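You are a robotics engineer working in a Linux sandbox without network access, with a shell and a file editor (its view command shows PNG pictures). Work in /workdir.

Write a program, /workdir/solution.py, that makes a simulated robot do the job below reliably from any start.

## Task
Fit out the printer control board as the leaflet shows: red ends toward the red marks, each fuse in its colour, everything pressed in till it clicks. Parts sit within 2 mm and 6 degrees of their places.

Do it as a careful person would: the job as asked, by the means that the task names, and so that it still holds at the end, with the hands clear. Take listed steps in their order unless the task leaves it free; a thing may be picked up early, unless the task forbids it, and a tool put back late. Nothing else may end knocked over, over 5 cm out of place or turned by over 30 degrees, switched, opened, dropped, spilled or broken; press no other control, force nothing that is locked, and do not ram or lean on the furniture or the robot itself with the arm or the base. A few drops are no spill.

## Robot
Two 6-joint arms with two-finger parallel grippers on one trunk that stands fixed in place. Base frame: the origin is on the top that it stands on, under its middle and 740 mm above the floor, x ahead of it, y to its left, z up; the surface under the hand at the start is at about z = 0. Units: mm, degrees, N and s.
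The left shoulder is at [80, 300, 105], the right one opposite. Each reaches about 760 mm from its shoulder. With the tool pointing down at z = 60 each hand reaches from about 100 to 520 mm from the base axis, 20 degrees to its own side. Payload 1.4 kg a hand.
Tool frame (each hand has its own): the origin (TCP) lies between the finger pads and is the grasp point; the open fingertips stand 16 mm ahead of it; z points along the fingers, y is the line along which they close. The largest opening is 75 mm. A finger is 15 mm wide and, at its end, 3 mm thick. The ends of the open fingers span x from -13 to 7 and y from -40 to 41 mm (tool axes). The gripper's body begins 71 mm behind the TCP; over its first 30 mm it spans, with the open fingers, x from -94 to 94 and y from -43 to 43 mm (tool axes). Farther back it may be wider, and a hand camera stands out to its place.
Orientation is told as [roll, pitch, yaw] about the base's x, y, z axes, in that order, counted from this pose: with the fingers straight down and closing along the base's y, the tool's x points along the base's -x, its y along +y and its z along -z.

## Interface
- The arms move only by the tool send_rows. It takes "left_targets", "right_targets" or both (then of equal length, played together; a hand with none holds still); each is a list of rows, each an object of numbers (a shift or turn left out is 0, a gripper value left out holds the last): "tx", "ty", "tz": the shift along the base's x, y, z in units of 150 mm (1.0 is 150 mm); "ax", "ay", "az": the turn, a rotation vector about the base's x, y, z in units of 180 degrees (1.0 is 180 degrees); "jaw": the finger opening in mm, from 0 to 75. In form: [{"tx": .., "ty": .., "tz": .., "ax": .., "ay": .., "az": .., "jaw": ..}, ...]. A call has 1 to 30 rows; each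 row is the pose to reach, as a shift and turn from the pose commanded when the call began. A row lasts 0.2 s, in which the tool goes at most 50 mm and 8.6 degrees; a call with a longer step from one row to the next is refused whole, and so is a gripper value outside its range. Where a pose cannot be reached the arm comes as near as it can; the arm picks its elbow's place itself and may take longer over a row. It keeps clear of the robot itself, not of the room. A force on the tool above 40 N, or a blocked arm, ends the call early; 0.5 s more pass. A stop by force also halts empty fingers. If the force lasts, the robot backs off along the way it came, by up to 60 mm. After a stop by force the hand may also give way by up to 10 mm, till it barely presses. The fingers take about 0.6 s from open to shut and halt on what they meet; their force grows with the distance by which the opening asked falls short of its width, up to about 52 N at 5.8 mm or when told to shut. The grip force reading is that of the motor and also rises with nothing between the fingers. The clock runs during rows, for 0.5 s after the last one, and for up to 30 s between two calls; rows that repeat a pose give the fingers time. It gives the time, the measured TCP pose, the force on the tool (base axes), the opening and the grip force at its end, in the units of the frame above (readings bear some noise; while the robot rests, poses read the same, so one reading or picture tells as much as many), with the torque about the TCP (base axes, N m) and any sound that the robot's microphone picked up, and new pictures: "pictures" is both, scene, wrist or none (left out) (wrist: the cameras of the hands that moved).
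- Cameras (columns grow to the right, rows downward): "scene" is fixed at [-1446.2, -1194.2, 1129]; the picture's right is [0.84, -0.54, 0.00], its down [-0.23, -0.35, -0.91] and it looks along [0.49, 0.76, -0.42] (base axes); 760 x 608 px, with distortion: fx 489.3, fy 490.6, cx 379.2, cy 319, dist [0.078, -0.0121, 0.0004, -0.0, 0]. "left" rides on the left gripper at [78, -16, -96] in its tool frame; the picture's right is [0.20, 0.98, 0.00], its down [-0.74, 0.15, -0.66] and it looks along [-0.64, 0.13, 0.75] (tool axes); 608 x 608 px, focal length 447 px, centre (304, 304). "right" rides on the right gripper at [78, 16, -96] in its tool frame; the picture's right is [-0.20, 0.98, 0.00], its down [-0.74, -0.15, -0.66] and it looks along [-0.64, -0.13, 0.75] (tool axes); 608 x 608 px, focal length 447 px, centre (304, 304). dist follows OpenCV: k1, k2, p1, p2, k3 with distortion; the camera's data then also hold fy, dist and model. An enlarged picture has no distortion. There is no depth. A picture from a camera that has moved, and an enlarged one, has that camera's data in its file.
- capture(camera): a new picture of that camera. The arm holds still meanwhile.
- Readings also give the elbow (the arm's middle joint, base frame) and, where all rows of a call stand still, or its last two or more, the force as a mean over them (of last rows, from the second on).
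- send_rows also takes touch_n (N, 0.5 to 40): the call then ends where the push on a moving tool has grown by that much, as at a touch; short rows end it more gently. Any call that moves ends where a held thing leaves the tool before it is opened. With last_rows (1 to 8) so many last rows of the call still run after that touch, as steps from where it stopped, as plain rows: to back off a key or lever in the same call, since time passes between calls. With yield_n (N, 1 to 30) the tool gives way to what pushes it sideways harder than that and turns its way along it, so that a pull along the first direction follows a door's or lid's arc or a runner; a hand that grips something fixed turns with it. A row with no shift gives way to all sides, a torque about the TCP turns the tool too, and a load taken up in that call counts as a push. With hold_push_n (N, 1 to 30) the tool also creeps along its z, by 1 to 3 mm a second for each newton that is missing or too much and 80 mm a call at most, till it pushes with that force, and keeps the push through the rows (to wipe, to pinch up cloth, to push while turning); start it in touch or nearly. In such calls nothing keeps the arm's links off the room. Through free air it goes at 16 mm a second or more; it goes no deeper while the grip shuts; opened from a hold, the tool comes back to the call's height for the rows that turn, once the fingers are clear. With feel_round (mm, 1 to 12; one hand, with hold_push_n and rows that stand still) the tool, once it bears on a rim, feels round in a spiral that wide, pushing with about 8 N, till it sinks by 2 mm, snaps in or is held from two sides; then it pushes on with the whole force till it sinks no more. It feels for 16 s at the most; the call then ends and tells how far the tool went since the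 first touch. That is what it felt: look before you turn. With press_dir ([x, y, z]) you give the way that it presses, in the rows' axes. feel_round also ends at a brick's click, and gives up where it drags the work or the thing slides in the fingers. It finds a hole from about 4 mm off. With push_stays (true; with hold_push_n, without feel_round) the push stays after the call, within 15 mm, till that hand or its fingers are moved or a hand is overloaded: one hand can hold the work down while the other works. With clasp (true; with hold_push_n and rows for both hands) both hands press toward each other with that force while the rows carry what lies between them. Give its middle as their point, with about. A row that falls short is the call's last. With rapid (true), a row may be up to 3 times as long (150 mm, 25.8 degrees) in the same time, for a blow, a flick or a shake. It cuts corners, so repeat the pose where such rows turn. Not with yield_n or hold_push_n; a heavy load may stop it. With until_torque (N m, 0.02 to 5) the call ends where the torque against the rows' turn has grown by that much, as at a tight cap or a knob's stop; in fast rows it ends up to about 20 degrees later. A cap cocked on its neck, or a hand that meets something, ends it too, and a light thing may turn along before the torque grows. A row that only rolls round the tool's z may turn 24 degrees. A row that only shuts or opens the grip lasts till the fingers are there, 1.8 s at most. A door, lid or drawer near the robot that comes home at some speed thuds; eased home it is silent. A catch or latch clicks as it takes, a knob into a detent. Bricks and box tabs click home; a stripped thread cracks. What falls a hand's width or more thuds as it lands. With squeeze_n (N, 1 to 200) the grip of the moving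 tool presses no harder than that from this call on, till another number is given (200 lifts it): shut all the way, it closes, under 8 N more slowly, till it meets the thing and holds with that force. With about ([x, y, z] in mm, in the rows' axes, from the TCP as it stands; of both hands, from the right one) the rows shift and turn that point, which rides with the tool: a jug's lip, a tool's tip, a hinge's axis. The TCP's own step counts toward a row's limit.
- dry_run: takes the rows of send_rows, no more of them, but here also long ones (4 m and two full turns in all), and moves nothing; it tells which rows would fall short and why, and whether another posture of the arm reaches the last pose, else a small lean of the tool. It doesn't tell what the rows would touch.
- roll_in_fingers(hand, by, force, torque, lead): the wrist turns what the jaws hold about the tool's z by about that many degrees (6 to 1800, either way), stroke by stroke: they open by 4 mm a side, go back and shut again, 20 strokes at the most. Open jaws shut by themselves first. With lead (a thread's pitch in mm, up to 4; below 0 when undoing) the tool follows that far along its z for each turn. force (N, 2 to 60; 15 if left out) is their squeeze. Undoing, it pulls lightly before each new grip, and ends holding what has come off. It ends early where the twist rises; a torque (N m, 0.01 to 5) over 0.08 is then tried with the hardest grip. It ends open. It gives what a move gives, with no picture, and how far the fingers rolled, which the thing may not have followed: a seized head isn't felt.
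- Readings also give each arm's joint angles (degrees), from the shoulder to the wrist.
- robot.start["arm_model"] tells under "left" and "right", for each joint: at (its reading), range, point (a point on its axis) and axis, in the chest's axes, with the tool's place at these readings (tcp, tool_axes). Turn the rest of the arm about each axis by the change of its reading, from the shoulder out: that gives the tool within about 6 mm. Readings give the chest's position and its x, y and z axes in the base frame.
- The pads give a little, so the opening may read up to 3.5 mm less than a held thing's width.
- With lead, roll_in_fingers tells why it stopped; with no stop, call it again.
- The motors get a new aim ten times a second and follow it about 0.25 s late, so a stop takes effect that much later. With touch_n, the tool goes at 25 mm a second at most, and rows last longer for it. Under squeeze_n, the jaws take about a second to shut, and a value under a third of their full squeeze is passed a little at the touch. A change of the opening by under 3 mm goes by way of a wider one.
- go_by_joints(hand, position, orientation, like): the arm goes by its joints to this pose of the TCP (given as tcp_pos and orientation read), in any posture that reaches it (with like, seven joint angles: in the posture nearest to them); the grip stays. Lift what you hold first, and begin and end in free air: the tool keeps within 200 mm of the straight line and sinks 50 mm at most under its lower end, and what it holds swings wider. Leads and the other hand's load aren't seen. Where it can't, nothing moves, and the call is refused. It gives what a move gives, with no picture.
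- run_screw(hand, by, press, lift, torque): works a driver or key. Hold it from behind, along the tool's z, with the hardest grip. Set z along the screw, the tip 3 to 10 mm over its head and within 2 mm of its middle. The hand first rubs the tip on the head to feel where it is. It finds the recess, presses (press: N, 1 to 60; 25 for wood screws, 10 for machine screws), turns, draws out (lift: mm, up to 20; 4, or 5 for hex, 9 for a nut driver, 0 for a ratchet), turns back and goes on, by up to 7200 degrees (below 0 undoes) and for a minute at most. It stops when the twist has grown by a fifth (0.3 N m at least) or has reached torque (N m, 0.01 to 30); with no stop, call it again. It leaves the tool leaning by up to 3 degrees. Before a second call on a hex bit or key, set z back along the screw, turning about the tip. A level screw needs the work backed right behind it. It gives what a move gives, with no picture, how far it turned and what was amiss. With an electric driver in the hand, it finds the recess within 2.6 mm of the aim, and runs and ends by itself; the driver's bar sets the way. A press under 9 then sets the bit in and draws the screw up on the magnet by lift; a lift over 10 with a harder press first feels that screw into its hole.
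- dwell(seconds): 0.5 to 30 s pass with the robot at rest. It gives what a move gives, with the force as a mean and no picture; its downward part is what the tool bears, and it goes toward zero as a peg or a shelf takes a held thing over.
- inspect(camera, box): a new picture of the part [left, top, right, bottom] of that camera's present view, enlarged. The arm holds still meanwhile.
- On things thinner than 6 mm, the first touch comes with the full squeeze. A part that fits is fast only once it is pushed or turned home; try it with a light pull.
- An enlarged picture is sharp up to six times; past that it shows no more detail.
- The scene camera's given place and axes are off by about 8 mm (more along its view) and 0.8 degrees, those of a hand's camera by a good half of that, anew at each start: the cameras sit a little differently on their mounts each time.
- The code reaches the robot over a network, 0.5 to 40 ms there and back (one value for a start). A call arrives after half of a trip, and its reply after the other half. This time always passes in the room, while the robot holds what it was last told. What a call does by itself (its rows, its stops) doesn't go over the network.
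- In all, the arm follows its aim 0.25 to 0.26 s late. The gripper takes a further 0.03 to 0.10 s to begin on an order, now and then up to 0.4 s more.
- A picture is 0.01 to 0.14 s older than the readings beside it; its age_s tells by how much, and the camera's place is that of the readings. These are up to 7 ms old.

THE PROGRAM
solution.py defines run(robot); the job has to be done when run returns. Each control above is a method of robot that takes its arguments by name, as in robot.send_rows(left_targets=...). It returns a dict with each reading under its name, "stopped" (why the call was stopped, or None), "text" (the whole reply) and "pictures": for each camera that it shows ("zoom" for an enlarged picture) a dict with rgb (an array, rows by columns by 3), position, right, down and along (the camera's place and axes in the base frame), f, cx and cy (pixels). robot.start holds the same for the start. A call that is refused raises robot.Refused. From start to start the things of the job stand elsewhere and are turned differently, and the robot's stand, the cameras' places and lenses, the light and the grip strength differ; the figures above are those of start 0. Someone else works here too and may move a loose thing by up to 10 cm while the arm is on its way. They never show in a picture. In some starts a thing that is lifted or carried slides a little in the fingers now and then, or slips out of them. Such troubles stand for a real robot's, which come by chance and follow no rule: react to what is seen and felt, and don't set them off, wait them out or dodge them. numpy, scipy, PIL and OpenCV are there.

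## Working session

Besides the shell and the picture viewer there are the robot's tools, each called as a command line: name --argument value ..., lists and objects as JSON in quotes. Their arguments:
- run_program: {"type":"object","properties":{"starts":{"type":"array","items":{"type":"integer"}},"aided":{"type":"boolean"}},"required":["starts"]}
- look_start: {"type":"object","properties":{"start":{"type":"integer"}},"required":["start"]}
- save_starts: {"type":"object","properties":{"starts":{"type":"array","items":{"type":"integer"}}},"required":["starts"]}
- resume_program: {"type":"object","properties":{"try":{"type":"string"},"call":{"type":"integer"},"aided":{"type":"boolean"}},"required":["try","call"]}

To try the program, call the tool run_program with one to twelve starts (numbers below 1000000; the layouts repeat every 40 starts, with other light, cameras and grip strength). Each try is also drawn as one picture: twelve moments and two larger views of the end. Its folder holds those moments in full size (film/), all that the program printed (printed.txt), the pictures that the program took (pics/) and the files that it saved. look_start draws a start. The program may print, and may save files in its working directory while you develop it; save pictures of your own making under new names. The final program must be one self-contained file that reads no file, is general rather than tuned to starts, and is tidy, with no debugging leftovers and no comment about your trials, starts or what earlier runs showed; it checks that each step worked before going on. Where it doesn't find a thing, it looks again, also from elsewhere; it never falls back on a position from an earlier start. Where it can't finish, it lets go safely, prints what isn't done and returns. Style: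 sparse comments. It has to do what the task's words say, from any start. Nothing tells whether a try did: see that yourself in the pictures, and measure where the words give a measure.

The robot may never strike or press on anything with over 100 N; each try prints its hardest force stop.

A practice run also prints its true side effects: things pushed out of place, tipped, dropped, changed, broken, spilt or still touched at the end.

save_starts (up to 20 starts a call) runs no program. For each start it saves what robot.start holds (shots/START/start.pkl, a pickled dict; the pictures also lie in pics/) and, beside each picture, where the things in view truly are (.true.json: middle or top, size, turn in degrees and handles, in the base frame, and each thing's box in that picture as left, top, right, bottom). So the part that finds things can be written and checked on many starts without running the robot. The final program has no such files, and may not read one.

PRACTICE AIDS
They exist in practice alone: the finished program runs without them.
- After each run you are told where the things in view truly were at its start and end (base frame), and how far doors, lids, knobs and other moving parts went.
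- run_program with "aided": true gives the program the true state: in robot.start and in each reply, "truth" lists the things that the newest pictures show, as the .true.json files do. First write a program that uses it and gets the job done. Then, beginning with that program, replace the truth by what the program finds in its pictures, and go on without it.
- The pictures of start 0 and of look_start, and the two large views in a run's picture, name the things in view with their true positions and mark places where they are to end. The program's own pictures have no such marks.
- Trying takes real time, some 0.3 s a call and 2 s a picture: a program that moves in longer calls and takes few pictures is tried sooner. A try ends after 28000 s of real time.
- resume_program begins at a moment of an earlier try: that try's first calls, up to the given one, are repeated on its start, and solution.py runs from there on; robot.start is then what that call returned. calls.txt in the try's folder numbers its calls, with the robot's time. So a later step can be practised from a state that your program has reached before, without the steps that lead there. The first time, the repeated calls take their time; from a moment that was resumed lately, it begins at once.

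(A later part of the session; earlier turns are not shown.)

```bash
cd /workdir; cat src/j_job.py
```

```text
# ---------------------------------------------------------------- the job

SURVEY = np.array([[-15, -15, 105, 85, 45, 70], [-15, 0, 90, 85, 45, 70], [15, 15, 60, 85, 62, 110],
                   [30, -45, 105, 85, 75, 110], [-45, -30, 120, 55, 45, 110], [-60, 0, 90, 70, 45, 110],
                   [-60, -30, 90, 85, 75, 110], [-75, -30, 120, 85, 75, 110], [0, -45, 120, 85, 135, -110],
                   [0, 0, 90, 85, 135, -110]], float)
Held = namedtuple("Held", "kind grip T")


class Setback(Exception):
    """A step that didn't work out."""


TROUBLES = (Setback, ArithmeticError, LookupError, ValueError, cv2.error)


def insist(worked, trouble):
    if not worked:
        raise Setback(trouble)


def hover(arm, T):
    """The joint readings for a pose well above and behind a working pose."""
    way = Z - T[:3, 2]
    for height in np.linspace(max(45, 105 - T[2, 3]), 20, 5):
        q, margin = arm.solve(eased(arm, shifted(T, way * height / max(way[2], 1))))
        if margin > 1:
            break
    return q.clip(LOW + 1, HIGH - 1)


def squared(arm, T, grip):
    """A part's pose in the tool frame, squared up and centred as shut fingers leave it."""
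    middle = apply(T @ grip, 12 * Z)
    return shifted(turned(T, turn_onto(T[:3, :3] @ grip[:3, 1], Y), middle), (np.median(arm.middles) - middle[1]) * Y)


def close_up(arm, kind, T, slack):
    return arm.look() if kind.large else arm.zoom(apply(T, kind.shape.centre), kind.shape.radius + slack)


class Job:
    def __init__(self, robot):
        self.arms = [Arm(robot, "left"), Arm(robot, "right")]
        self.kinds, self.world = make_kinds(), World()
        self.sought, self.lost, self.tried, self.steps = None, [], [], []

    def other(self, arm):
        return self.arms[arm is self.arms[0]]

    # ------------------------------------------------------------ getting about

    def travel(self, arm, q, opening=None, alone=True):
        other = self.other(arm)
        if alone:
            self.park(other)
        solids = self.world.solids() + body(other, other.angles)
        stops, lack = find_way(arm, arm.angles, q, solids, max(arm.opening, opening or 0))
        log("way", len(stops), lack) if lack > 1 else 0  #dbg
        insist(lack < 16, "there is no clear way for the arm")
        insist(arm.swing(stops, jaw=opening), "the arm was stopped on its way")

    def park(self, arm):
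        if np.abs(arm.angles - PARK).max() > 5:
            self.travel(arm, PARK, alone=False)

    def face(self, point, distance, earlier):
        """Turn a camera on a point, from another side than the earlier ones. Gives its arm."""
        solids, options = self.world.solids(), []
        for scale in (1, 1.3, 0.75, 1.7):
            for arm in self.arms:
                q, ways = viewpoints(arm, point, scale * distance, solids)
                cost = np.abs(q - arm.angles).max(1) / 120 + 4 * np.abs(ways[:, 2] + 0.87) + 3 * bool(arm.held)
                cost += (np.abs(self.other(arm).angles - PARK).max() > 5) + 0.1 * np.maximum(q[:, 1] - 40, 0)
                cost += sum(4 * ramp(ways @ way, 0.6, 1) for way in earlier)
                options += [(c, arm, *rest) for c, *rest in zip(cost, q, ways)]
            if options:
                _, arm, q, way = min(options, key=lambda option: option[0])
                self.travel(arm, q, None if arm.held else 75)
                earlier.append(way)
                return arm
        return None

    def picture(self, arm):
        """A wide picture, without what the hand holds."""
        pic = arm.look()
        if arm.held:
            pic.hide(arm.held.kind.shape, arm.T @ arm.held.T)
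        return pic

    # ------------------------------------------------------------ finding things

    def survey(self):
        pics = []
        for arm in self.arms:
            for q in SURVEY:
                insist(arm.swing([q], jaw=75), "the arm was stopped while looking round")
                pics.append(arm.look())
            insist(arm.swing([PARK]), "the arm was stopped while looking round")
        return pics

    def get_bearings(self):
        world = self.world
        for arm in self.arms:
            arm.swing([PARK])
        pics = self.survey()
        for arm in self.arms:
            own = [pic for pic in pics if pic.arm is arm]
            arm.balance = white_balance(own)
            arm.seat = find_mount(own, arm.seat, arm.opening)
            arm.adjust(np.zeros(9))
        board = spot_board(pics, 4)
        insist(board is not None, "the board isn't to be seen")
        world.board, world.leaflet, world.trays = level(board), spot_leaflet(pics), spot_trays(pics)
        log("rough board", world.board[:2, 3], heading(world.board), "leaflet", world.leaflet[:2, 3])  #dbg
        first = world.board
        for _ in range(3):
            world.board, misses = calibrate(self.arms, self.board_views(), world.board)
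            log("calibrated", world.board[:2, 3], heading(world.board), misses, *(a.errors for a in self.arms))  #dbg
            if misses.max() < 4:
                break
            self.find_board()
        self.take_stock(pics if gap(first, world.board)[0] < 30 else None)

    def board_views(self):
        """Sights of the board from widely different postures of both arms."""
        world, views = self.world, []
        for arm in self.arms:
            visited, board = [], None
            for _ in range(6):
                centre = apply(world.board, PCB * Z)
                q = np.vstack([viewpoints(arm, centre, far, world.solids(), 38)[0] for far in (230, 300)])
                if not len(q):
                    break
                apart = np.linalg.norm((q[:, None] - (visited or [q.mean(0)])) * [2, 1, 1, 1, 1, 0.5], axis=2)
                visited.append(q[apart.min(1).argmax()])
                self.travel(arm, visited[-1], 75)
                pic = arm.look()
                board = spot_board([pic], 4)
                if board is not None:
                    T, spread, _ = refined(BOARD, pic, board, (1.5, 1.2, 1), 20, 10)
                    log("view", arm.name, visited[-1], T[:3, 3], heading(T), _)  #dbg
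                    views.append((pic, pic.back @ T, spread))
                    if gap(level(T), world.board)[0] > 35:
                        world.board = level(T)
                pic.trim()
        insist(len(views) > 3, "the board isn't to be seen")
        return views

    def find_board(self):
        """Look for the board where it was, and then round about."""
        world, earlier = self.world, []
        start = aim = apply(world.board, PCB * Z)
        for turn in range(0, 720, 90):
            arm = self.face(aim, 300, earlier)
            if arm:
                pic = self.picture(arm)
                sight = self.board_in([pic])
                if sight.found > 0.72:
                    world.board = level(sight.T)
                    return
                board = spot_board([pic], shape=world.shape)
                log("find board", aim, None if board is None else board[:3, 3])  #dbg
                if board is not None:
                    world.board, aimed, aim = level(board), aim, apply(level(board), PCB * Z)
                    if np.linalg.norm(aim - aimed) < 10:
                        return
                    continue
            aim = start + rot(turn * Z) @ (90 * X)
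        raise Setback("the board isn't to be seen")

    def take_stock(self, pics=None):
        """Find all loose parts afresh."""
        if pics is None:
            for arm in self.arms:
                self.park(arm)
            pics = self.survey()
        world = self.world
        world.leaflet, world.trays, world.things = spot_leaflet(pics), spot_trays(pics), []
        world.note(pics)
        log("leaflet", world.leaflet[:2, 3], heading(world.leaflet), "trays", [T[:2, 3] for T in world.trays])  #dbg
        self.identify_all()

    def search(self, point):
        """Look round a point for things that aren't known."""
        earlier, pics = [], []
        for _ in range(2):
            arm = self.face(point, 320, earlier)
            pics += [self.picture(arm)] if arm else []
        self.world.note(pics)
        self.identify_all()

    def identify_all(self):
        world = self.world
        log("candidates", [(t.point[:2].round(), t.colours) for t in world.things if not t.kind])  #dbg
        while unknown := [thing for thing in world.things if not thing.kind]:
            thing = max(unknown, key=lambda t: (TEAL in t.colours, t.point[1]))
            self.identify(thing)
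            log("identified", thing.point, thing.kind and (thing.kind.name, thing.sight.T[2, :3], heading(thing.sight.T), thing.sight.found))  #dbg
            world.sift(thing)

    def identify(self, thing):
        """Tell a thing's kind and pose from close by, from up to three sides."""
        world = self.world
        kinds = [kind for kind in self.kinds if kind.colour in thing.colours and world.free_seats(kind)]
        large, earlier, best = TEAL in thing.colours, [], None
        for _ in range(3 * bool(kinds)):
            arm = self.face(thing.point, 320 if large else 190, earlier)
            if not arm:
                break
            pic = arm.look() if large else arm.zoom(thing.point, 38)
            point = nearest_patch(pic, thing.point, thing.colours, world.known())
            if point is None and world.floor(thing.point) < PCB:
                break
            if point is None:  # from this side it may not stand out from a socket
                continue
            if abs(rim(world.trays, point)[0]) < 50 and not large:
                wider = arm.zoom(point, 85)
                world.trays = [tray_in(wider, T) for T in world.trays]
            result = self.make_out(kinds, pic, point, 45 if large else 13)
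            log("recognise", point, result and (result[0].name, result[1].found))  #dbg
            if result and (best is None or result[1].found > best[1].found):
                best, thing.trays = result, world.trays
                thing.seen(*best)
            if best and best[1].found > 0.75:
                break

    def make_out(self, kinds, pic, point, slack):
        """The kind and sight of the part that a coloured patch belongs to, be it askew in a seat; or None."""
        world = self.world
        result = recognise(kinds, pic, point, world.floor(point), slack)
        seats = [(kind, seat) for kind in kinds if not kind.large for seat in world.free_seats(kind)
                 if np.linalg.norm((world.board @ seat)[:2, 3] - point[:2]) < 20]
        if not seats:
            return result
        board, uv = self.board_in([pic]).T, pic.pixel(point)[None, None]
        results = filter(None, [result] + [perched(kind, pic, board @ seat) for kind, seat in seats])
        covering = [(kind, sight) for kind, sight in results if sample(pic.drawing(kind.shape, sight.T), uv).any()]
        return max(covering, key=lambda result: result[1].found, default=None)

    def watch(self, arm, thing, slack):
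        """Bring the sight of a loose part up to date."""
        kind = thing.kind
        for reach, enough in ((slack, 0.45), (2.5 * slack, 0.75)):
            pic = close_up(arm, kind, thing.sight.T, reach)
            sight, share = follow(pic, kind, thing.sight, reach, self.world.around(thing))
            there = sight.found > enough + 0.15 * (share < 0.25)
            if there:
                break
        thing.seen_again(sight)
        if there and sight.found < 0.72:
            rival = recognise([kind], pic, thing.point, self.world.floor(thing.point), slack)
            if rival and rival[1].found > sight.found + 0.15:
                far, turn = gap(rival[1].T, sight.T)
                there = far < 45 and (turn < 15 or abs(rival[1].T[2, 2] - sight.T[2, 2]) < 0.2)
                if turn < 15 and there:
                    thing.seen_again(rival[1])
        insist(there, f"the {kind.name} is no longer as it was")

    def close_in(self, arm, thing, goal):
        """Bring the hand to just above a pose, which is told by its height and follows the sight of a part."""
        height = 26 if thing.kind.large else 14
        insist(arm.solve(goal(14))[1] > 0, f"the {thing.kind.name} is out of reach with this grip")
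        insist(arm.line(goal(height + 3), touch_n=18), "the hand met something on its way down")
        self.watch(arm, thing, 4)
        arm.settle(goal(height), 1.0)

    # ------------------------------------------------------------ holding

    def grasp(self, arm, kind, g, T):
        """Shut the fingers on a part."""
        arm.jaws(0)
        if arm.opening > kind.widths[g] + 2 and kind.grips[g, 2, 2] < -0.6:  # the tips have caught a wider step below
            log("regrasp", kind.name, arm.opening, kind.widths[g])  #dbg
            arm.jaws(arm.opening + 5)
            arm.line(shifted(arm.T, 2.2 * T[:3, 2]))
            arm.jaws(0)
        log("grasp", kind.name, arm.opening, kind.widths[g], offset(T @ kind.grips[g], arm.T, 16 * Z))  #dbg
        widest = np.ptp(kind.shape.corners @ kind.grips[g, :3, 1])
        if not max(0.7, kind.widths[g] - 4.5) < arm.opening < widest + 1:
            arm.jaws(max(arm.opening, kind.widths[g]) + 6)
            return False
        arm.held, self.steps = Held(kind, g, squared(arm, inv(arm.T) @ T, kind.grips[g])), []
        return True

    def check_hold(self, arm, pic=None):
        """Measure how the part sits in the fingers. Tells whether that is much as it was."""
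        kind, g, T = arm.held
        insist(arm.opening > 0.7, f"the {kind.name} has slipped out")
        pic = pic or close_up(arm, kind, arm.T @ T, 8)
        prior, axes = arm.T @ squared(arm, T, kind.grips[g]), arm.T[:3, :3]
        askew = max(0.3, abs(arm.opening + 0.9 - kind.widths[g]) / 2)

        def measured(start, near=prior, slide=2, twist=askew, reaches=kind.reaches):
            spread = doubt(near, (slide, askew, slide), (0.9 + twist, 3 * slide, 0.7 + twist), axes)
            return fit(kind.shape, start, [pic], reaches, near, spread)

        sight = clearest([measured(arm.T @ T, reaches=kind.reaches[-2:]), measured(prior)])
        planned = arm.T @ inv(kind.grips[g])
        for near, twist, doubtful in ((prior, askew, 0.62), (prior, 8, 0.52), (planned, askew, 0.4)):
            if sight.found < doubtful:
                patch = Patch(pic, kind.shape, apply(near, kind.shape.centre), 10)
                tilted = [turned(near, rot(lean * axes[:, 1]), apply(arm.T, 12 * Z)) for lean in range(-60, 61, 10)]
                starts = [patch.slide(start)[2] for start in tilted] + [shifted(near, d * axes[:, 0]) for d in (-4, 4)]
                rival = clearest(measured(start, near, 6, twist) for start in starts)
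                colours = patch.slide(rival.T)[0] > 0.95 * patch.slide(sight.T)[0]
                if rival.found > max(sight.found + (0.15 if colours else 0.4), 0.6):
                    sight = rival
< truncated lines 312-374 >
...ies beside a tray well clear of the lip, which it could hook when lifted."""
        outside, way = rim(thing.trays, thing.point - thing.drift)
        spare = outside - ((thing.point - apply(thing.sight.T, thing.kind.shape.corners)) @ way).max()
        if outside > 0 and spare < 10:
            goals = np.array([shifted(arm.T, (wanted - spare) * way + Z) for wanted in (16, 13, 10)])
            free = room(arm, arm.solve(raised(goals, 4))[0], self.world.around(thing), arm.opening) > 0
            insist(arm.settle(goals[free.argmax() if free.any() else -1], 1.5), "the part is stuck beside a tray")
            log("drawn out", outside, spare, free, offset(goals[0], arm.T, 16 * Z)[:3])  #dbg

    def dislodge(self, thing):
        """Drag a part out of a tight spot."""
        kind, solids = thing.kind, self.world.around(thing)
        plan = dragging(self.arms, thing, solids)
        insist(plan, f"no way to take the {kind.name}")
        arm, T, opening, shift = plan
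        log("DRAG", kind.name, thing.point, arm.name, T[:3, 2], opening, shift)  #dbg
        first = thing.point

        def goal(height):
            return shifted(T, thing.point - first + height * Z)

        self.travel(arm, hover(arm, T), opening)
        self.watch(arm, thing, 14)
        self.close_in(arm, thing, goal)
        beyond, short = (0, 4) if opening else (6, 7)
        insist(arm.lower(goal(0), beyond, short), f"the fingers didn't get down to the {kind.name}")
        log("down", offset(goal(0), arm.T, 16 * Z)[:3], arm.stopped)  #dbg
        if opening:
            arm.jaws(0)
            arm.line(shifted(arm.T, shift + 2 * Z), step=5)
            arm.line(shifted(goal(0), shift), step=3, touch_n=8)
            arm.jaws(opening)
        else:
            for _ in range(3):  # the wrist gives, so the tips lag behind
                rest = (shift + (goal(0) - arm.T)[:3, 3]) * [1, 1, 0]
                if rest @ unit(shift) > 5:
                    arm.line(shifted(arm.T, rest), step=3, hold_push_n=3, press_dir=[0, 0, -1])
                    log("drag", (arm.T - goal(0))[:3, 3], arm.force)  #dbg
                    arm.press(1)
                    log("drag", (arm.T - goal(0))[:3, 3], arm.force)  #dbg
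        log("dragged", (arm.T - goal(0))[:3, 3], arm.opening, arm.force)  #dbg
        thing.point = thing.point + (arm.T - goal(0))[:3, 3]
        self.recover()

    def carry_on(self, arm):
        """Take the next step with the part in the hand."""
        self.check_hold(arm)
        routes = Routes(self.world, self.arms, arm.held.kind, self.world.solids(), arm.held, self.steps)
        start = np.full(routes.value.shape, np.inf)
        start[self.arms.index(arm), -1] = 0
        best = routes.best(start)
        if not best:
            self.let_go(arm)
        insist(best, "there was no way on with the part in the hand")
        step, target = routes.steps[best]
        self.steps.append(step)
        log("STEP", step, arm.name, routes.value[best], target if step == "pass" else target[:3, 3])  #dbg
        {"seat": self.seat, "put": self.put, "pass": self.hand_over}[step](arm, target)

    def put(self, arm, T):
        """Set the part down for another grip."""
        kind = arm.held.kind
        self.travel(arm, hover(arm, T @ inv(arm.held.T)))
        self.check_hold(arm)
        goal = T @ inv(arm.held.T)
        insist(arm.solve(goal)[1] > 0 and arm.line(raised(goal, 6), touch_n=18), "the place isn't free")
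        arm.line(raised(goal, -9), step=3, touch_n=8)
        log("put", arm.T[2, 3] - goal[2, 3], arm.stopped)  #dbg
        insist(arm.opening > 0.7, f"the {kind.name} has slipped out")
        T = arm.T @ arm.held.T
        self.release(arm, 8)
        thing = Thing(None, [kind.colour])
        thing.seen(kind, Sight(T, doubt(T, 2, 5), 1.0))
        self.world.things.append(thing)
        self.withdraw(arm)

    def set_aside(self, arm):
        """Put a part that isn't due yet down somewhere else, and see what it has covered."""
        self.check_hold(arm)
        kind, old = arm.held.kind, self.sought
        solids = self.world.solids() + blocks(kind.bounds, old.sight.T, 25)
        places, costs = Routes(self.world, self.arms, kind, solids, arm.held).stations
        cost = np.hstack([c[self.arms.index(arm), :, -1] for c in costs] + [99.0])
        cost += np.linspace(0, 1, len(cost)) + 0.1 * RANDOM.random(len(cost))
        self.put(arm, (places + [old.sight.T])[cost.argmin()])
        self.search(old.point)

    def let_go(self, arm):
        T = lodging(self.world, arm, self.world.solids())
        insist(T is not None, "there is no room to put a part down")
        self.put(arm, T)

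    def hand_over(self, giver, g):
        kind, taker = giver.held.kind, self.other(giver)
        grip = kind.grips[g]
        T = meeting(self.world, giver, inv(giver.held.T), taker, grip, self.world.solids())
        insist(T is not None, f"no place to pass the {kind.name}")
        self.travel(giver, giver.solve(T @ inv(giver.held.T))[0])
        self.travel(taker, taker.solve(T @ grip @ pose(p=-50 * Z))[0], kind.widths[g] + 9, alone=False)
        taken = self.check_hold(giver) and self.take(taker, giver, g)
        if taken:
            self.release(giver, 6)
        leaver = giver if taken else taker
        leaver.line(leaver.T @ pose(p=-50 * Z), step=10)
        self.park(leaver)
        insist(taken, f"the other hand didn't get the {kind.name}")

    def take(self, arm, giver, g):
        """Close in on a part that the other hand holds out, and grip it."""
        kind, T = giver.held.kind, giver.T @ giver.held.T
        sight, grip = Sight(T, doubt(T, 3.5, 1.5), 1.0), kind.grips[g]
        for slack, back, tolerance in ((13, 20, 2.0), (4, 14, 0.8)):
            hand = hand_solids(sight.T @ inv(giver.held.T), giver.opening, giver.opening)
            sight, _ = follow(close_up(arm, kind, sight.T, slack), kind, sight, slack, hand)
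            if not (sight.found > 0.4 and arm.settle(sight.T @ grip @ pose(p=-back * Z), tolerance, arm.T[:3, 2])):
                return False
        return (arm.line(sight.T @ grip, step=5, touch_n=10) and arm.settle(sight.T @ grip, 1.2, 0 * Z)
                and self.grasp(arm, kind, g, sight.T))

    def board_in(self, pics, sight=None, slack=3.0):
        """The board in pictures, near an earlier sight of it or else near where it is taken to be."""
        sight = sight or Sight(self.world.board, np.zeros((6, 6)), 1.0)
        reaches = (6, 4, 3, 2, 1.5, 1) if slack > 2 else (2, 1.5, 1, 0.7)
        spread = sight.spread + doubt(sight.T, slack, slack / 3)
        new = fit(self.world.shape, sight.T, pics, reaches, sight.T, spread)
        log("board", offset(sight.T, new.T, BOARD.centre), new.found, show=(pics[-1], self.world.shape, new.T))  #dbg
        return new

    def seat(self, arm, seat):
        """Press the part into its seat till it clicks."""
        kind, world = arm.held.kind, self.world
        board, shift = Sight(world.board, np.zeros((6, 6)), 1.0), np.zeros(3)

        def goal(height):
            return shifted(board.T @ seat @ inv(arm.held.T), shift + height * Z)

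        def come_down():
            insist(arm.line(goal(kind.depth + 6), touch_n=18), "the hand met something on its way down")

        def pictures():
            return [arm.look()] + ([] if kind.large else [close_up(arm, kind, arm.T @ arm.held.T, 14)])

        def take_aim(pics, slack):
            nonlocal board
            for pic in pics:
                pic.hide(kind.shape, arm.T @ arm.held.T)
            sight = self.board_in(pics, board, slack)
            insist(sight.found > 0.45 or kind.large, "the board is no longer where it was")
            board = sight if sight.found > 0.45 else board
            insist(arm.solve(goal(0))[1] > 0, "the seat is out of reach with this grip")

        aside = -60 * np.sign(arm.mount[1, 3]) * Y * kind.large  # so that the camera sees past the part
        self.travel(arm, hover(arm, goal(0) @ pose(p=aside)))
        if not self.check_hold(arm):
            return
        board = self.board_in([self.picture(arm)])
        insist(board.found > 0.55, "the board is no longer where it was")
        world.board = level(board.T)
        if kind.large:
            self.travel(arm, hover(arm, goal(0)))
        come_down()
        arm.clicked = False
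        for attempt, limit in enumerate((2, 5, 0, 7, 3, 0)):
            held, pics = arm.held, pictures()
            self.check_hold(arm, pics[-1])
            far, turn = gap(held.T, arm.held.T)
            if far > 1.5 or turn > 4:  # a socket of the part's colour can pass for it, so look from higher up
                log("SECOND LOOK", far, turn)  #dbg
                arm.held = held
                self.withdraw(arm)
                if not self.check_hold(arm):
                    return
                come_down()
                pics = pictures()
            take_aim(pics, 2.5 if attempt else 1.0)
            insist(arm.settle(goal(kind.depth + 2), 0.6), "the hand was stopped over the seat")
            log("aim", offset(goal(kind.depth + 2), arm.T, 16 * Z))  #dbg
            arm.line(goal(-7), step=4, touch_n=10)
            log("pushed", "click" * arm.clicked, (arm.T - goal(0))[:3, 3], arm.force)  #dbg
            deeper = goal(kind.depth)[2, 3] - arm.T[2, 3]
            if not arm.clicked and (deeper > 2 or attempt > 1):
                arm.press(20, feel_round=4)
                log("felt", "click" * arm.clicked, (arm.T - goal(0))[:3, 3], arm.force)  #dbg
            if arm.clicked:
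                break
            # It stands on the rim, so the height tells how far its distance from the camera was misjudged.
            ray = arm.T[:3, :3] @ (arm.held.T - arm.mount)[:3, 3]
            shift = np.clip(deeper - shift[2], -limit, limit) * ray / max(-ray[2], 80)
            arm.line(raised(arm.T, max(goal(kind.depth + 5)[2, 3] - arm.T[2, 3], 5)))
        insist(arm.clicked, f"the {kind.name} doesn't go in")
        arm.press(12)
        log("home", (arm.T - goal(0))[:3, 3], arm.force)  #dbg
        arm.press(1)
        self.release(arm, (kind.gapes - kind.widths)[arm.held.grip] - 3)
        log("let go", arm.opening, arm.force)  #dbg
        world.set_seated(world.seated + [(kind, seat)])
        self.withdraw(arm)
        self.confirm(arm, board, kind, seat)

    def confirm(self, arm, board, kind, seat):
        """See that a part is in its seat, if need be from elsewhere."""
        world, earlier = self.world, []
        for _ in range(3 * arm.clicked):
            pic = close_up(arm, kind, board.T @ seat, 30)
            T = self.board_in([pic], board, 2.5).T @ seat
            sight = refined(kind.shape, pic, T, kind.reaches[2:], 1.0, 2)
            log("confirm", offset(T, sight.T, kind.shape.centre), sight.found, show=(pic, kind.shape, sight.T))  #dbg
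            if sight.found > 0.45 and gap(sight.T, T)[0] < 3 and gap(sight.T, T)[1] < 6:
                return
            self.find_board()
            arm = self.face(apply(world.board @ seat, kind.shape.centre), 300 if kind.large else 190, earlier) or arm
            board = self.board_in([self.picture(arm)])
        world.set_seated(world.seated[:-1])
        self.lost.append((apply(board.T @ seat, kind.shape.centre), kind))
        raise Setback(f"the {kind.name} hasn't stayed in its seat")

    def get_clear(self):
        """Note what has slipped out of the fingers, and lift the hands."""
        for arm in self.arms:
            if arm.held:
                arm.jaws(0)
            if arm.held and arm.opening < 0.7:
                self.lost.append((apply(arm.T @ arm.held.T, arm.held.kind.shape.centre) * [1, 1, 0], arm.held.kind))
                arm.held = None
            if arm.T[2, 3] < 100:
                self.withdraw(arm)

    def recover(self):
        """Find again what may have moved."""
        world = self.world
        self.get_clear()
        self.find_board()
        if self.sought in world.things:
            world.things.remove(self.sought)
            self.lost.append((self.sought.point, self.sought.kind))
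        while self.lost:
            point, kind = self.lost.pop()
            point = np.r_[point[:2], world.floor(point) + 10]
            world.things.append(Thing(point, [kind.colour]))
            self.search(point)

    def prepare(self):
        """Find the board and the parts. Tells whether that worked."""
        for _ in range(3):
            try:
                self.get_bearings()
                return True
            except TROUBLES as trouble:
                log("SETBACK", trouble, [a.stopped for a in self.arms])  #dbg
                crashed(trouble)  #dbg
                print(f"Setback: {trouble}")
        return False

    def fit_out(self, kind):
        """Seat all parts of a kind. Tells whether that worked."""
        patience, setbacks, shaken, self.tried = 15 + 3 * len(kind.seats), 0, False, []
        wanted = kind
        for _ in range(25 + 10 * len(kind.seats)):
            if not self.world.free_seats(kind) or patience < 0:
                break
            try:
                if shaken:
                    self.recover()
                shaken = False
                holders = [arm for arm in self.arms if arm.held]
                if holders:
                    wanted = kind
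                    (self.carry_on if holders[0].held.kind is kind else self.set_aside)(holders[0])
                elif setbacks < 5 and any(thing.kind is wanted for thing in self.world.things):
                    self.pick(wanted)
                else:
                    patience, setbacks = patience - 3, 0
                    self.take_stock()
                    wanted = self.world.obstacle(kind) or kind
            except TROUBLES as trouble:
                log("SETBACK", trouble, [a.stopped for a in self.arms])  #dbg
                crashed(trouble)  #dbg
                print(f"Setback: {trouble}")
                patience, setbacks, shaken = patience - 1, setbacks + 1, True
        return not self.world.free_seats(kind)

    def finish(self):
        """Put down what is held, and take the hands away."""
        for _ in range(4):
            try:
                self.get_clear()
                for arm in self.arms:
                    if arm.held:
                        self.let_go(arm)
                for arm in self.arms:
                    self.park(arm)
                return
            except TROUBLES as trouble:
                crashed(trouble)  #dbg
                print(f"Setback: {trouble}")


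def run(robot):
    robot = Recorder(robot)  #dbg
    job = Job(robot)
    JOB.append(job)  #dbg
    if job.prepare():
        for kind in job.kinds:
            if not job.fit_out(kind):
                break
        job.finish()
    left = [kind.name for kind in job.kinds for _ in job.world.free_seats(kind)]
    print("Not fitted: " + ", ".join(left) if left else "All parts are fitted.")
```

```bash
cd /workdir; cat src/i_plan.py
```

```text
# ---------------------------------------------------------------- planning

RANDOM = np.random.default_rng(0)
PARK = np.array([-35.0, -25, 100, 80, 90, 0])
LEANS = np.array([rot(lean * rot(way * Z) @ X) @ rot(yaw * Z) @ DOWN for lean in (0, 14, 28, 42)
                  for way in range(0, 360, 45 if lean else 360) for yaw in range(0, 360, 15)])


def raised(T, height):
    return shifted(T, height * Z)


def eased(arm, T):
    """The pose, leant toward or away from the arm's base as little as it takes to be in reach."""
    axis = np.cross(unit(T[:3, 3] - arm.base), Z)
    options = np.array([turned(T, rot(axis * lean), T[:3, 3]) for lean in sorted(range(-30, 50, 2), key=abs)])
    return options[np.minimum(arm.solve(options)[1], 2).argmax()]


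def body(arm, q):
    """The solids of an arm at some joint readings."""
    T, places = links(arm.side, q + arm.offsets)
    solids = hand_solids(T, arm.opening, arm.opening)
    for a, b in zip(places, places[1:]):
        solids.append(block((-45, -45, -45), (45, 45, np.linalg.norm(b - a) + 45)) @ inv(pose(turn_onto(Z, b - a), a)))
    return solids


def room(arm, q, solids, opening):
    """The clearance of an arm and what it holds, for rows of joint readings."""
    T, places = links(arm.side, q + arm.offsets)
    load = np.zeros((0, 5))
    if arm.held:
        shape = arm.held.kind.shape
        grid = itertools.product(*(np.linspace(a, b, int((b - a) / 25) + 2) for a, b in zip(shape.low, shape.high)))
        load = np.array([[*apply(arm.held.T, p), 0, 0] for p in grid])
    return clearance(np.hstack([hand_spheres(T, opening, load), link_spheres(places)]), solids)


def detours(arm, q):
    """Postures by way of which an arm may leave another one, or come to it."""
    T = arm.tool(q)
    back = T @ pose(p=-70 * Z)
    options = [arm.solve(eased(arm, P)) for P in (raised(T, 50), raised(T, 110), back, raised(back, 80))]
    return [np.r_[np.clip(q[0], -60, 25), PARK[1:5], q[5]]] + [k for k, margin in options if margin > 0]


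def find_way(arm, start, goal, solids, opening):
    """The stops on a way by the joints to a goal, and how much clearance it lacks."""
    ends = np.array([start, goal])
    tips, free, least = arm.tool(ends)[:, :3, 3], room(arm, ends, solids, opening), min(*arm.margin(ends), 0)

    def lack(a, b):
        q = np.linspace(a, b, int(np.abs(b - a).max() / 3) + 2)
        away = np.linalg.norm(arm.tool(q)[:, None, :3, 3] - tips, axis=2)
        wanted = np.minimum((free + 0.15 * away).min(1), 20) - 1.5
        return max((wanted - room(arm, q, solids, opening)).max(), 2 * (least - arm.margin(q).min()), 0)

    spare = np.repeat(ends, 60, 0) + RANDOM.normal(0, 25, (120, 6))
    spare = spare[(arm.margin(spare) > 5) & (room(arm, spare, solids, opening) > 35)]
    knots = np.vstack([ends] + [detours(arm, q) for q in ends] + [RANDOM.permutation(spare)[:16]])
    cost, lacks = 30 + np.abs(knots[:, None] - knots).max(2), {}
    cost[:, len(knots) - len(spare[:16]):] += 150
    while True:
        before, way = dijkstra(cost, indices=0, return_predecessors=True)[1], [1]
        while way[0]:
            way.insert(0, before[way[0]])
        legs = list(zip(way, way[1:]))
        if all(leg in lacks for leg in legs):
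            return knots[way[1:]], max(map(lacks.get, legs))
        for i, j in set(legs) - set(lacks):
            lacks[i, j] = lack(knots[i], knots[j])
            cost[i, j] += 100 * lacks[i, j]


def viewpoints(arm, point, distance, solids, spare=20):
    """Joint readings from which the camera has a clear view of a point, and the ways in which it then looks."""
    T = pose(LEANS, point - LEANS @ apply(arm.mount, distance * unit(np.array([0, -0.28, 1]))))
    q, margin = arm.solve(T)
    eyes = (T @ arm.mount)[:, :3, 3]
    ok = (margin > 5) & (q[:, 1] > -50) & (q[:, 2] < 145) & (eyes[:, 2] - point[2] > 0.7 * distance)
    q, eyes = q[ok], eyes[ok]
    line = point + np.linspace(30 / distance, 1, 12)[:, None] * (eyes - point)[:, None]
    screens = np.array(solids)[distances(point, solids)[:, 0] > 0]
    ok = (room(arm, q, solids, 75) > spare) & (clearance(np.dstack([line, np.full(line.shape[:2], 6)]), screens) > 0)
    return q[ok], unit(point - eyes[ok])


def strain(arm, T, opening, stroke, solids, slack=0.0, pinch=False):
    """The cost of tool poses that are entered by a stroke from above; infinite if out of reach or blocked.

    The tips may stop short by a slack. For a pinch, nothing may lie between the fingers either."""
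    cost = np.full(len(T), np.inf)
    k = np.flatnonzero((T[:, 2, 2] < -0.6) & (np.abs(T[:, 2, 1]) < 0.65))
    q, margin = arm.solve(T[k])
    margin = np.minimum(margin, arm.solve(raised(T[k], stroke))[1])
    ok = margin > 1.5
    k, q, margin = k[ok], q[ok], margin[ok]
    hand = hand_spheres(raised(T, np.reshape(slack, (-1, 1)))[k], opening[k], BETWEEN[:None if pinch else 0])
    spheres = np.hstack([hand, link_spheres(links(arm.side, q)[1])])
    free = clearance(spheres, solids, 5)
    cramped = 5 * ramp(clearance(spheres[:, spheres[0, :, 3] > 10] if len(k) else spheres, TRUNK, 24), 24, 10)
    cramped += 3 * ramp(q[:, 2], 138, 152) + ramp(margin, 10, 1.5) + ramp(free, 2.5, 0)
    cost[k] = np.where(free > 0, cramped + 3 * T[k, 2, 1] ** 2, np.inf)
    return cost


def screened(arm, T, point, solids):
    """For tool poses, the cost of having a point hidden from the camera."""
    far = np.arange(8, 110, 4)
    line = point + unit((T @ arm.mount)[:, None, :3, 3] - point) * far[:, None]
    spheres = np.dstack([line, np.broadcast_to(5 * ramp(far, 25, 45), line.shape[:2])])
    return sum(2.5 * (clearance(part, solids, 1) < 0) for part in (spheres[:, far < 30], spheres[:, far > 30]))


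def picking(arms, kind, T, solids):
    """The cost of taking a part up, by arm and grip."""
    tools, point = T @ kind.grips, apply(T, kind.shape.centre)
    return np.array([strain(arm, tools, kind.gapes, 14, solids, 2.5 * kind.shallow, not kind.large)
                     + kind.costs + screened(arm, tools, point, solids) for arm in arms])


def dragging(arms, thing, solids):
    """How to drag a part to where it can be gripped: arm, tool pose, opening and shift; or None.

    A flat part is dragged under the shut fingertips, any other one between them at whatever angle."""
    kind, point = thing.kind, thing.point
    corners = apply(thing.sight.T, kind.shape.corners).reshape(-1, 3)
    low, high = corners[:, 2].min(), corners[:, 2].max()
    if high - low < 9:
        tip = apply(thing.sight.T, [0, 0, 11.5]) + 2 * Z
        opening, dislike = np.zeros(len(LEANS)), 8 * (1 + LEANS[:, 2, 2])
    else:
        tip = point + (high - 9 - point[2]) * Z
        body = corners[corners[:, 2] > tip[2] - 5]
        opening = 2 * np.abs((body - tip) @ LEANS[:, :, 1].T).max(0) + 8
        dislike = 20 * LEANS[:, 2, 1] ** 2 + opening / 8
    T = pose(LEANS, tip - 16 * LEANS[:, :, 2])
    start = dislike + [strain(arm, T, opening, 14, solids, 2, True) + screened(arm, T, point, solids) for arm in arms]
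    outline, options = np.c_[corners[:, :2], np.full(len(corners), low + 5)], []
    for shift in (rot(way * Z) @ X * far for way in range(0, 360, 20) for far in (24, 50)):
        swept = np.vstack([outline + unit(shift) * far for far in np.arange(12, np.linalg.norm(shift) + 5, 4)])
        if distances(swept, solids).min() > 0:
            whole, part = (picking(arms, kind, shifted(thing.sight.T, shift * s), solids).min() for s in (1, 0.6))
            cost = whole + min(part, 8) / 2 + np.linalg.norm(shift) / 40
            for a, arm in enumerate(arms):
                k = np.argsort(start[a])[:30]
                total = cost + start[a, k] + strain(arm, shifted(T[k], shift), opening[k], 14, solids, 2)
                options.append((total.min(), arm, T[k[total.argmin()]], opening[k[total.argmin()]], shift))
    best = min(options, key=lambda option: option[0], default=[np.inf])
    return best[1:] if np.isfinite(best[0]) else None


def free_spots(world, solids, count=12, spacing=75):
    """Clear places on the mat or in a tray, those between the arms first."""
    grid = itertools.product(range(140, 460, 20), range(-340, 341, 20))
    points = np.array([[x, y, world.floor(np.array([x, y, 0.0]))] for x, y in grid])
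    points = points[points[:, 2] < PCB]
    ring = np.array([[r * np.cos(a), r * np.sin(a), 4] for r in (8, 19, 30) for a in np.radians(range(0, 360, 30))])
    flat = distances(points[:, None] + ring, solids).min(0).reshape(len(points), -1).min(1) > 2
    points = points[flat]
    merit = np.minimum(distances(points + 45 * Z, solids).min(0), 45)
    merit = merit - 0.05 * np.hypot(points[:, 0] - 280, points[:, 1])
    spots = []
    for point in points[np.argsort(-merit)]:
        if len(spots) < count and all(np.linalg.norm(point - other) > spacing for other in spots):
            spots.append(point)
    return spots


class Routes:
    """For each arm and grip of a part, the cost of getting it seated and the next step on that way.

    The steps are to seat it, to pass it to the other hand, or to put it down for a new grip. A part
    that is in the hand adds its true grip, last in the row; the steps that failed with it cost more."""

    def __init__(self, world, arms, kind, solids, held=None, failed=()):
        self.world, self.arms, self.kind, self.solids, self.held, self.failed = world, arms, kind, solids, held, failed
        rows = [*range(len(kind.grips)), *([held.grip] if held else [])]
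        self.grips, self.widths, self.gapes = kind.grips[rows], kind.widths[rows], kind.gapes[rows]
        self.costs, self.shallow = kind.costs[rows], kind.shallow[rows]
        if held:
            self.grips[-1] = inv(held.T)
        self.value = np.full((2, len(self.grips)), np.inf)
        self.steps = np.empty(self.value.shape, object)
        unsteady = 12 * self.shallow + 6 * (self.grips[:, 2, 2] > -0.77)
        for seat in (seat @ turn for seat in world.free_seats(kind) for turn in kind.turns):
            tools, point = world.board @ seat @ self.grips, (world.board @ seat)[:3, 3]
            cost = [strain(arm, tools, self.gapes - 3, kind.depth + 5, solids)
                    + 8 * ramp(unit((tools @ arm.mount)[:, :3, 3] - point)[:, 2], 0.6, 0.3) for arm in arms]
            self.offer("seat", cost + self.costs + unsteady, lambda a, g: seat)

    def offer(self, step, cost, target):
        cost[:, -1] += self.failed.count(step) * (3 + RANDOM.random())
        for a, g in zip(*np.nonzero(cost < self.value)):
            self.value[a, g], self.steps[a, g] = cost[a, g], (step, target(a, g))

    @cached_property
    def stations(self):
        """Poses in which the part could be put down, and the cost of each arm and grip there."""
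        kind, places, costs = self.kind, [], []
        for spot in free_spots(self.world, self.solids, *((150, 25) if kind.large else ())):
            T = np.array([resting(kind.shape, down, yaw, spot[2], spot)
                          for down in kind.rests for yaw in range(0, 360, 30)])
            if kind.large:
                line = np.c_[np.linspace(-90, 90, 10), np.zeros(10), np.full(10, 32)]
                T = T[clearance(np.array([np.c_[apply(P, line), np.full(10, 30)] for P in T]), self.solids) > 0]
            tools, n = (T[:, None] @ self.grips).reshape(-1, 4, 4), len(T)
            cost = [strain(arm, tools, np.tile(self.gapes, n), 14, self.solids, 2.5 * np.tile(self.shallow, n))
                    for arm in self.arms]
            places += list(T)
            costs.append(np.reshape(cost, (2, n, len(self.grips))))
        return places, costs

    def by_table(self):
        places, costs = self.stations
        if places:
            costs = np.concatenate(costs, 1) + (np.array(places)[:, 2, 2] < 0.9)[:, None]
            again = (costs + (self.costs + self.value)[:, None])[..., :len(self.kind.grips)].min((0, 2))
            total = costs + again[:, None] + 4
            total += self.failed.count("put") * RANDOM.random(len(places))[:, None]
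            self.offer("put", total.min(1), lambda a, g: places[total[a, :, g].argmin()])

    def by_hand(self):
        passes = self.kind.passes
        if self.held:
            passes = np.vstack([passes, self.kind.passing(self.grips[-1], self.widths[-1])])
        total = passes * (1 + self.failed.count("pass")) + self.value[::-1, None, :passes.shape[1]] + 5
        total += self.failed.count("pass") * RANDOM.random(passes.shape[1])
        self.offer("pass", total.min(2), lambda a, g: total[a, g].argmin())

    def best(self, start):
        """The index of the cheapest whole way, given the costs of starting by arm and grip; or None."""
        for widen, enough in ((self.by_table, 4.5), (self.by_hand, 6.5), (self.by_table, 10), (self.by_hand, 12)):
            if (start + self.value).min() < enough:
                break
            widen()
        total = start + self.value
        return np.unravel_index(total.argmin(), total.shape) if np.isfinite(total.min()) else None


def lodging(world, arm, solids):
    """A pose in which the part in a hand can be let go, however it then falls; or None."""
    shape, options = arm.held.kind.shape, []
    for spot in free_spots(world, solids):
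        T = pose(LEANS, spot) @ arm.held.T
        T = shifted(T, (spot - T[:, :3, :3] @ shape.centre - T[:, :3, 3]) * [1, 1, 0])
        T = raised(T, spot[2] - (shape.corners.reshape(-1, 3) @ T[:, 2, :3].T + T[:, 2, 3]).min(0)[:, None])
        tools = T @ inv(arm.held.T)
        cost = strain(arm, tools, np.full(len(T), arm.opening + 9), 14, solids, 3) - 3 * np.abs(T[:, 2, :3]).max(1)
        k = np.argsort(cost)[:40]
        cost = cost[k] + 9 * (room(arm, arm.solve(raised(tools[k], 3))[0], solids, arm.opening) < 0)
        options.append((cost.min(), T[k[cost.argmin()]]))
    cost, T = min(options, key=lambda option: option[0], default=(np.inf, None))
    return T if np.isfinite(cost) else None


def meeting(world, giver, given, taker, taken, solids):
    """A pose of a part in the air at which two arms can both hold it by their grips; or None."""
    F = pose(Rotation.random(40000, RANDOM).as_matrix(), RANDOM.uniform([200, -200, 80], [420, 200, 240], (40000, 3)))
    F = F[((F @ given)[:, 2, 2] < 0.3) & ((F @ taken)[:, 2, 2] < 0.3)]
    hands, back = ((giver, given), (taker, taken)), pose(p=-50 * Z)
    margin = np.min([arm.solve(F @ grip @ step)[1] for arm, grip in hands for step in (np.eye(4), back)], 0)
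    over = (np.abs(apply(inv(world.board), F[:, :3, 3])[:, :2]) < [125, 75]).all(1)
    merit = np.minimum(margin, 25) - 0.1 * F[:, 2, 3] - 8 * over
    options = []
    for k in [k for k in np.argsort(-merit) if margin[k] > 4][:400]:
        pair = [(arm, arm.solve(np.array([F[k] @ grip, F[k] @ grip @ back]))[0]) for arm, grip in hands]
        a, b = (link_spheres(links(arm.side, q[:1])[1])[0, :, :3] for arm, q in pair)
        apart = np.linalg.norm(a[:, None] - b, axis=2).min()
        if apart > 150 and min(room(arm, q, solids, 35).min() for arm, q in pair) > 25:
            ways = [find_way(arm, PARK, q[1], solids + body(other, p[0]), 35)
                    for (arm, q), (other, p) in (pair, pair[::-1])]
            options.append((max(lack for _, lack in ways), k))
            if options[-1][0] < 1 or len(options) > 20:
                break
    lack, k = min(options, default=(np.inf, 0))
    log("meeting", len(options), lack, F[k, :3, 3])  #dbg
    return F[k] if lack < 12 else None
```

```bash
cd /workdir; cat src/h_world.py
```

```text
# ---------------------------------------------------------------- what stands on the bench

TRAY_FLOOR = 6.0
TRUNK = [block((-55, -50, 0), (52, 50, 50)), block((-120, -36, 0), (36, 36, 700))] + [
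    block((15, 300 * s - 45, 0), (105, 300 * s + 45, 150)) for s in SIDES]


def rim(trays, point):
    """How far a point lies outside the lip of the nearest tray, and the way out."""
    options = []
    for T in trays:
        p = apply(inv(T), point)
        k = (np.abs(p) - TRAY.high)[:2].argmax()
        options.append((abs(p[k]) - TRAY.high[k], np.sign(p[k]) * T[:3, k]))
    return min(options, key=lambda option: option[0], default=(np.inf, X))


class Thing:
    """A loose part. Once seen from close by, it has a kind, a pose, and the trays as they showed beside it.

    Seen from another posture it seems to have drifted a little, and its surroundings with it."""

    def __init__(self, point, colours):
        self.point, self.colours, self.drift = point, set(colours), np.zeros(3)
        self.kind, self.sight, self.trays = None, None, []

    def seen(self, kind, sight):
        self.kind, self.sight, self.point = kind, sight, apply(sight.T, kind.shape.centre)

    def seen_again(self, sight):
        self.drift = self.drift + apply(sight.T, self.kind.shape.centre) - self.point
        self.seen(self.kind, sight)

    def solids(self):
        if self.kind:
            return blocks(self.kind.boxes if self.kind.large else self.kind.bounds, self.sight.T, 2.5)
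        x, y, _ = self.point
        reach, height = (100, 55) if TEAL in self.colours else (15, 30)
        return [block((x - reach, y - reach, 0), (x + reach, y + reach, height))]


class World:
    def __init__(self):
        self.board, self.leaflet, self.trays, self.things = None, None, [], []
        self.seated, self.shape = [], BOARD

    def free_seats(self, kind):
        taken = [T[:3, 3] for other, T in self.seated if other is kind]
        return [seat for seat in kind.seats if all(np.linalg.norm(seat[:3, 3] - p) > 1 for p in taken)]

    def set_seated(self, seated):
        """Note which parts sit on the board; they become part of its shape."""
        self.seated = seated
        self.shape = Shape(board_boxes() + [(*apply(T, b[:3]), *b[3:]) for kind, T in seated for b in kind.boxes], 1.5)

    def floor(self, point):
        if (np.abs(apply(inv(self.board), point)[:2]) < [105, 55]).all():
            return PCB + 4
        return TRAY_FLOOR * (rim(self.trays, point)[0] < 0)

    def stand(self):
        """The leaflet on its stand."""
        wedge = block((-5, -218, 0), (300, 218, 275))
        wedge[5] = [-np.sin(LEAN), 0, np.cos(LEAN), -6]
        return wedge @ inv(self.leaflet)

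    def solids(self, without=None):
        """Everything in the way. Beyond the things of the job the bench is taken to be cluttered."""
        places = [T[:3, 3] + s * 145 * Y for T in self.trays for s in SIDES] + [t.point for t in self.things if t.kind]
        ys = [p[1] for p in places] + [-300, 300]
        solids = [block((-999, -1500, -99), (1500, 1500, 0)), self.stand(),
                  block((self.leaflet[0, 3] + 190, -1500, 0), (1500, 1500, 999)),
                  block((-999, max(ys) + 95, 0), (999, 1500, 60)), block((-999, -1500, 0), (999, min(ys) - 95, 80))]
        solids += TRUNK + blocks([box(NONE, (76, 204, 4), 0, 60, 300 * s) for s in SIDES])
        for T in without and without.trays or self.trays:
            rims = [box(PINK, (4, 290, 13), 0, s * 108) for s in SIDES]
            rims += [box(PINK, (220, 4, 13), 0, y=s * 143) for s in SIDES]
            nests = [box(PINK, (24, w, 11), 0, -50, 100 - 50 * k) for k, w in enumerate((8, 8, 14, 14, 26))]
            if T[1, 3] > self.board[1, 3]:
                nests = [box(PINK, (24, 24, 11), 0, 45 - 90 * (k % 2), 90 - 45 * k) for k in range(5)]
            solids += blocks([box(PINK, (220, 290, TRAY_FLOOR), 0)], T) + blocks(rims + nests, T, 1.5)
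        solids += blocks([box(NONE, (215, 115, PCB - 1), 0)], self.board, 2.5)
        solids += blocks([b for b in board_boxes() if b[5] > 0.5], self.board)
        for kind, T in self.seated:
            solids += blocks(kind.boxes if kind.large else kind.bounds, self.board @ T)
        return solids + [solid for thing in self.things if thing is not without for solid in thing.solids()]

    def around(self, thing):
        """Everything else, placed as it seems from where a thing was last seen."""
        return self.solids(thing) @ pose(p=-thing.drift)

    def known(self):
        """The large shapes with their poses."""
        return [(self.shape, self.board)] + [(t.kind.shape, t.sight.T) for t in self.things if t.kind and t.kind.large]

    def obstacle(self, kind):
        """The kind of a large loose part, if that may stand over the parts of another kind or crowd them."""
        points = np.reshape([t.point for t in self.things if t.kind is kind], (-1, 3))
        for thing in self.things:
            if thing.kind and thing.kind.large and (distances(points, thing.solids()).min(0) < 40).all():
                return thing.kind
        return None

    def sift(self, thing):
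        """Drop a thing that wasn't recognised or is known already, or the less likely of two in one place."""
        dropped = [] if thing.kind else [thing]
        for other in [t for t in self.things if thing.kind and t.kind and t is not thing]:
            apart, weaker = np.linalg.norm(other.point - thing.point), min(other, thing, key=lambda t: t.sight.found)
            if other.kind is thing.kind and apart < max(12, 0.6 * thing.kind.shape.radius):
                dropped.append(thing)
            elif apart < 18 and weaker.sight.found < 0.72:
                dropped.append(weaker)
        self.things = [t for t in self.things if t not in dropped]

    def note(self, pics):
        """Add the coloured patches in pictures that are no known thing."""
        groups = []
        for pic in pics:
            patches = list(loose_patches(pic, self.known()))
            patches += [(point, {TEAL}) for _, area, point in blobs(pic, coloured(pic, TEAL), 30)
                        if area > 700 and self.floor(point) < PCB]
            for point, colours in patches:
                ray = point + np.linspace(0, 0.6, 12)[:, None] * (pic.T[:3, 3] - point)
                if point[0] < 40 or distances(ray, [self.stand()]).min() < 2:
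                    continue
                near = [g for g in groups if (TEAL in g[0][1]) == (TEAL in colours)
                        and np.linalg.norm(g[0][0] - point) < (200 if TEAL in colours else 24)]
                if near:
                    near[0].append((point, colours))
                else:
                    groups.append([(point, colours)])
            pic.trim()
        for group in groups:
            thing = Thing(np.mean([p for p, _ in group], 0), set.union(*(c for _, c in group)))
            large = TEAL in thing.colours
            gaps = [np.linalg.norm((t.point - thing.point)[:2]) for t in self.things if (TEAL in t.colours) == large]
            if min(gaps, default=np.inf) >= (100 if large else 20):
                self.things.append(thing)
```

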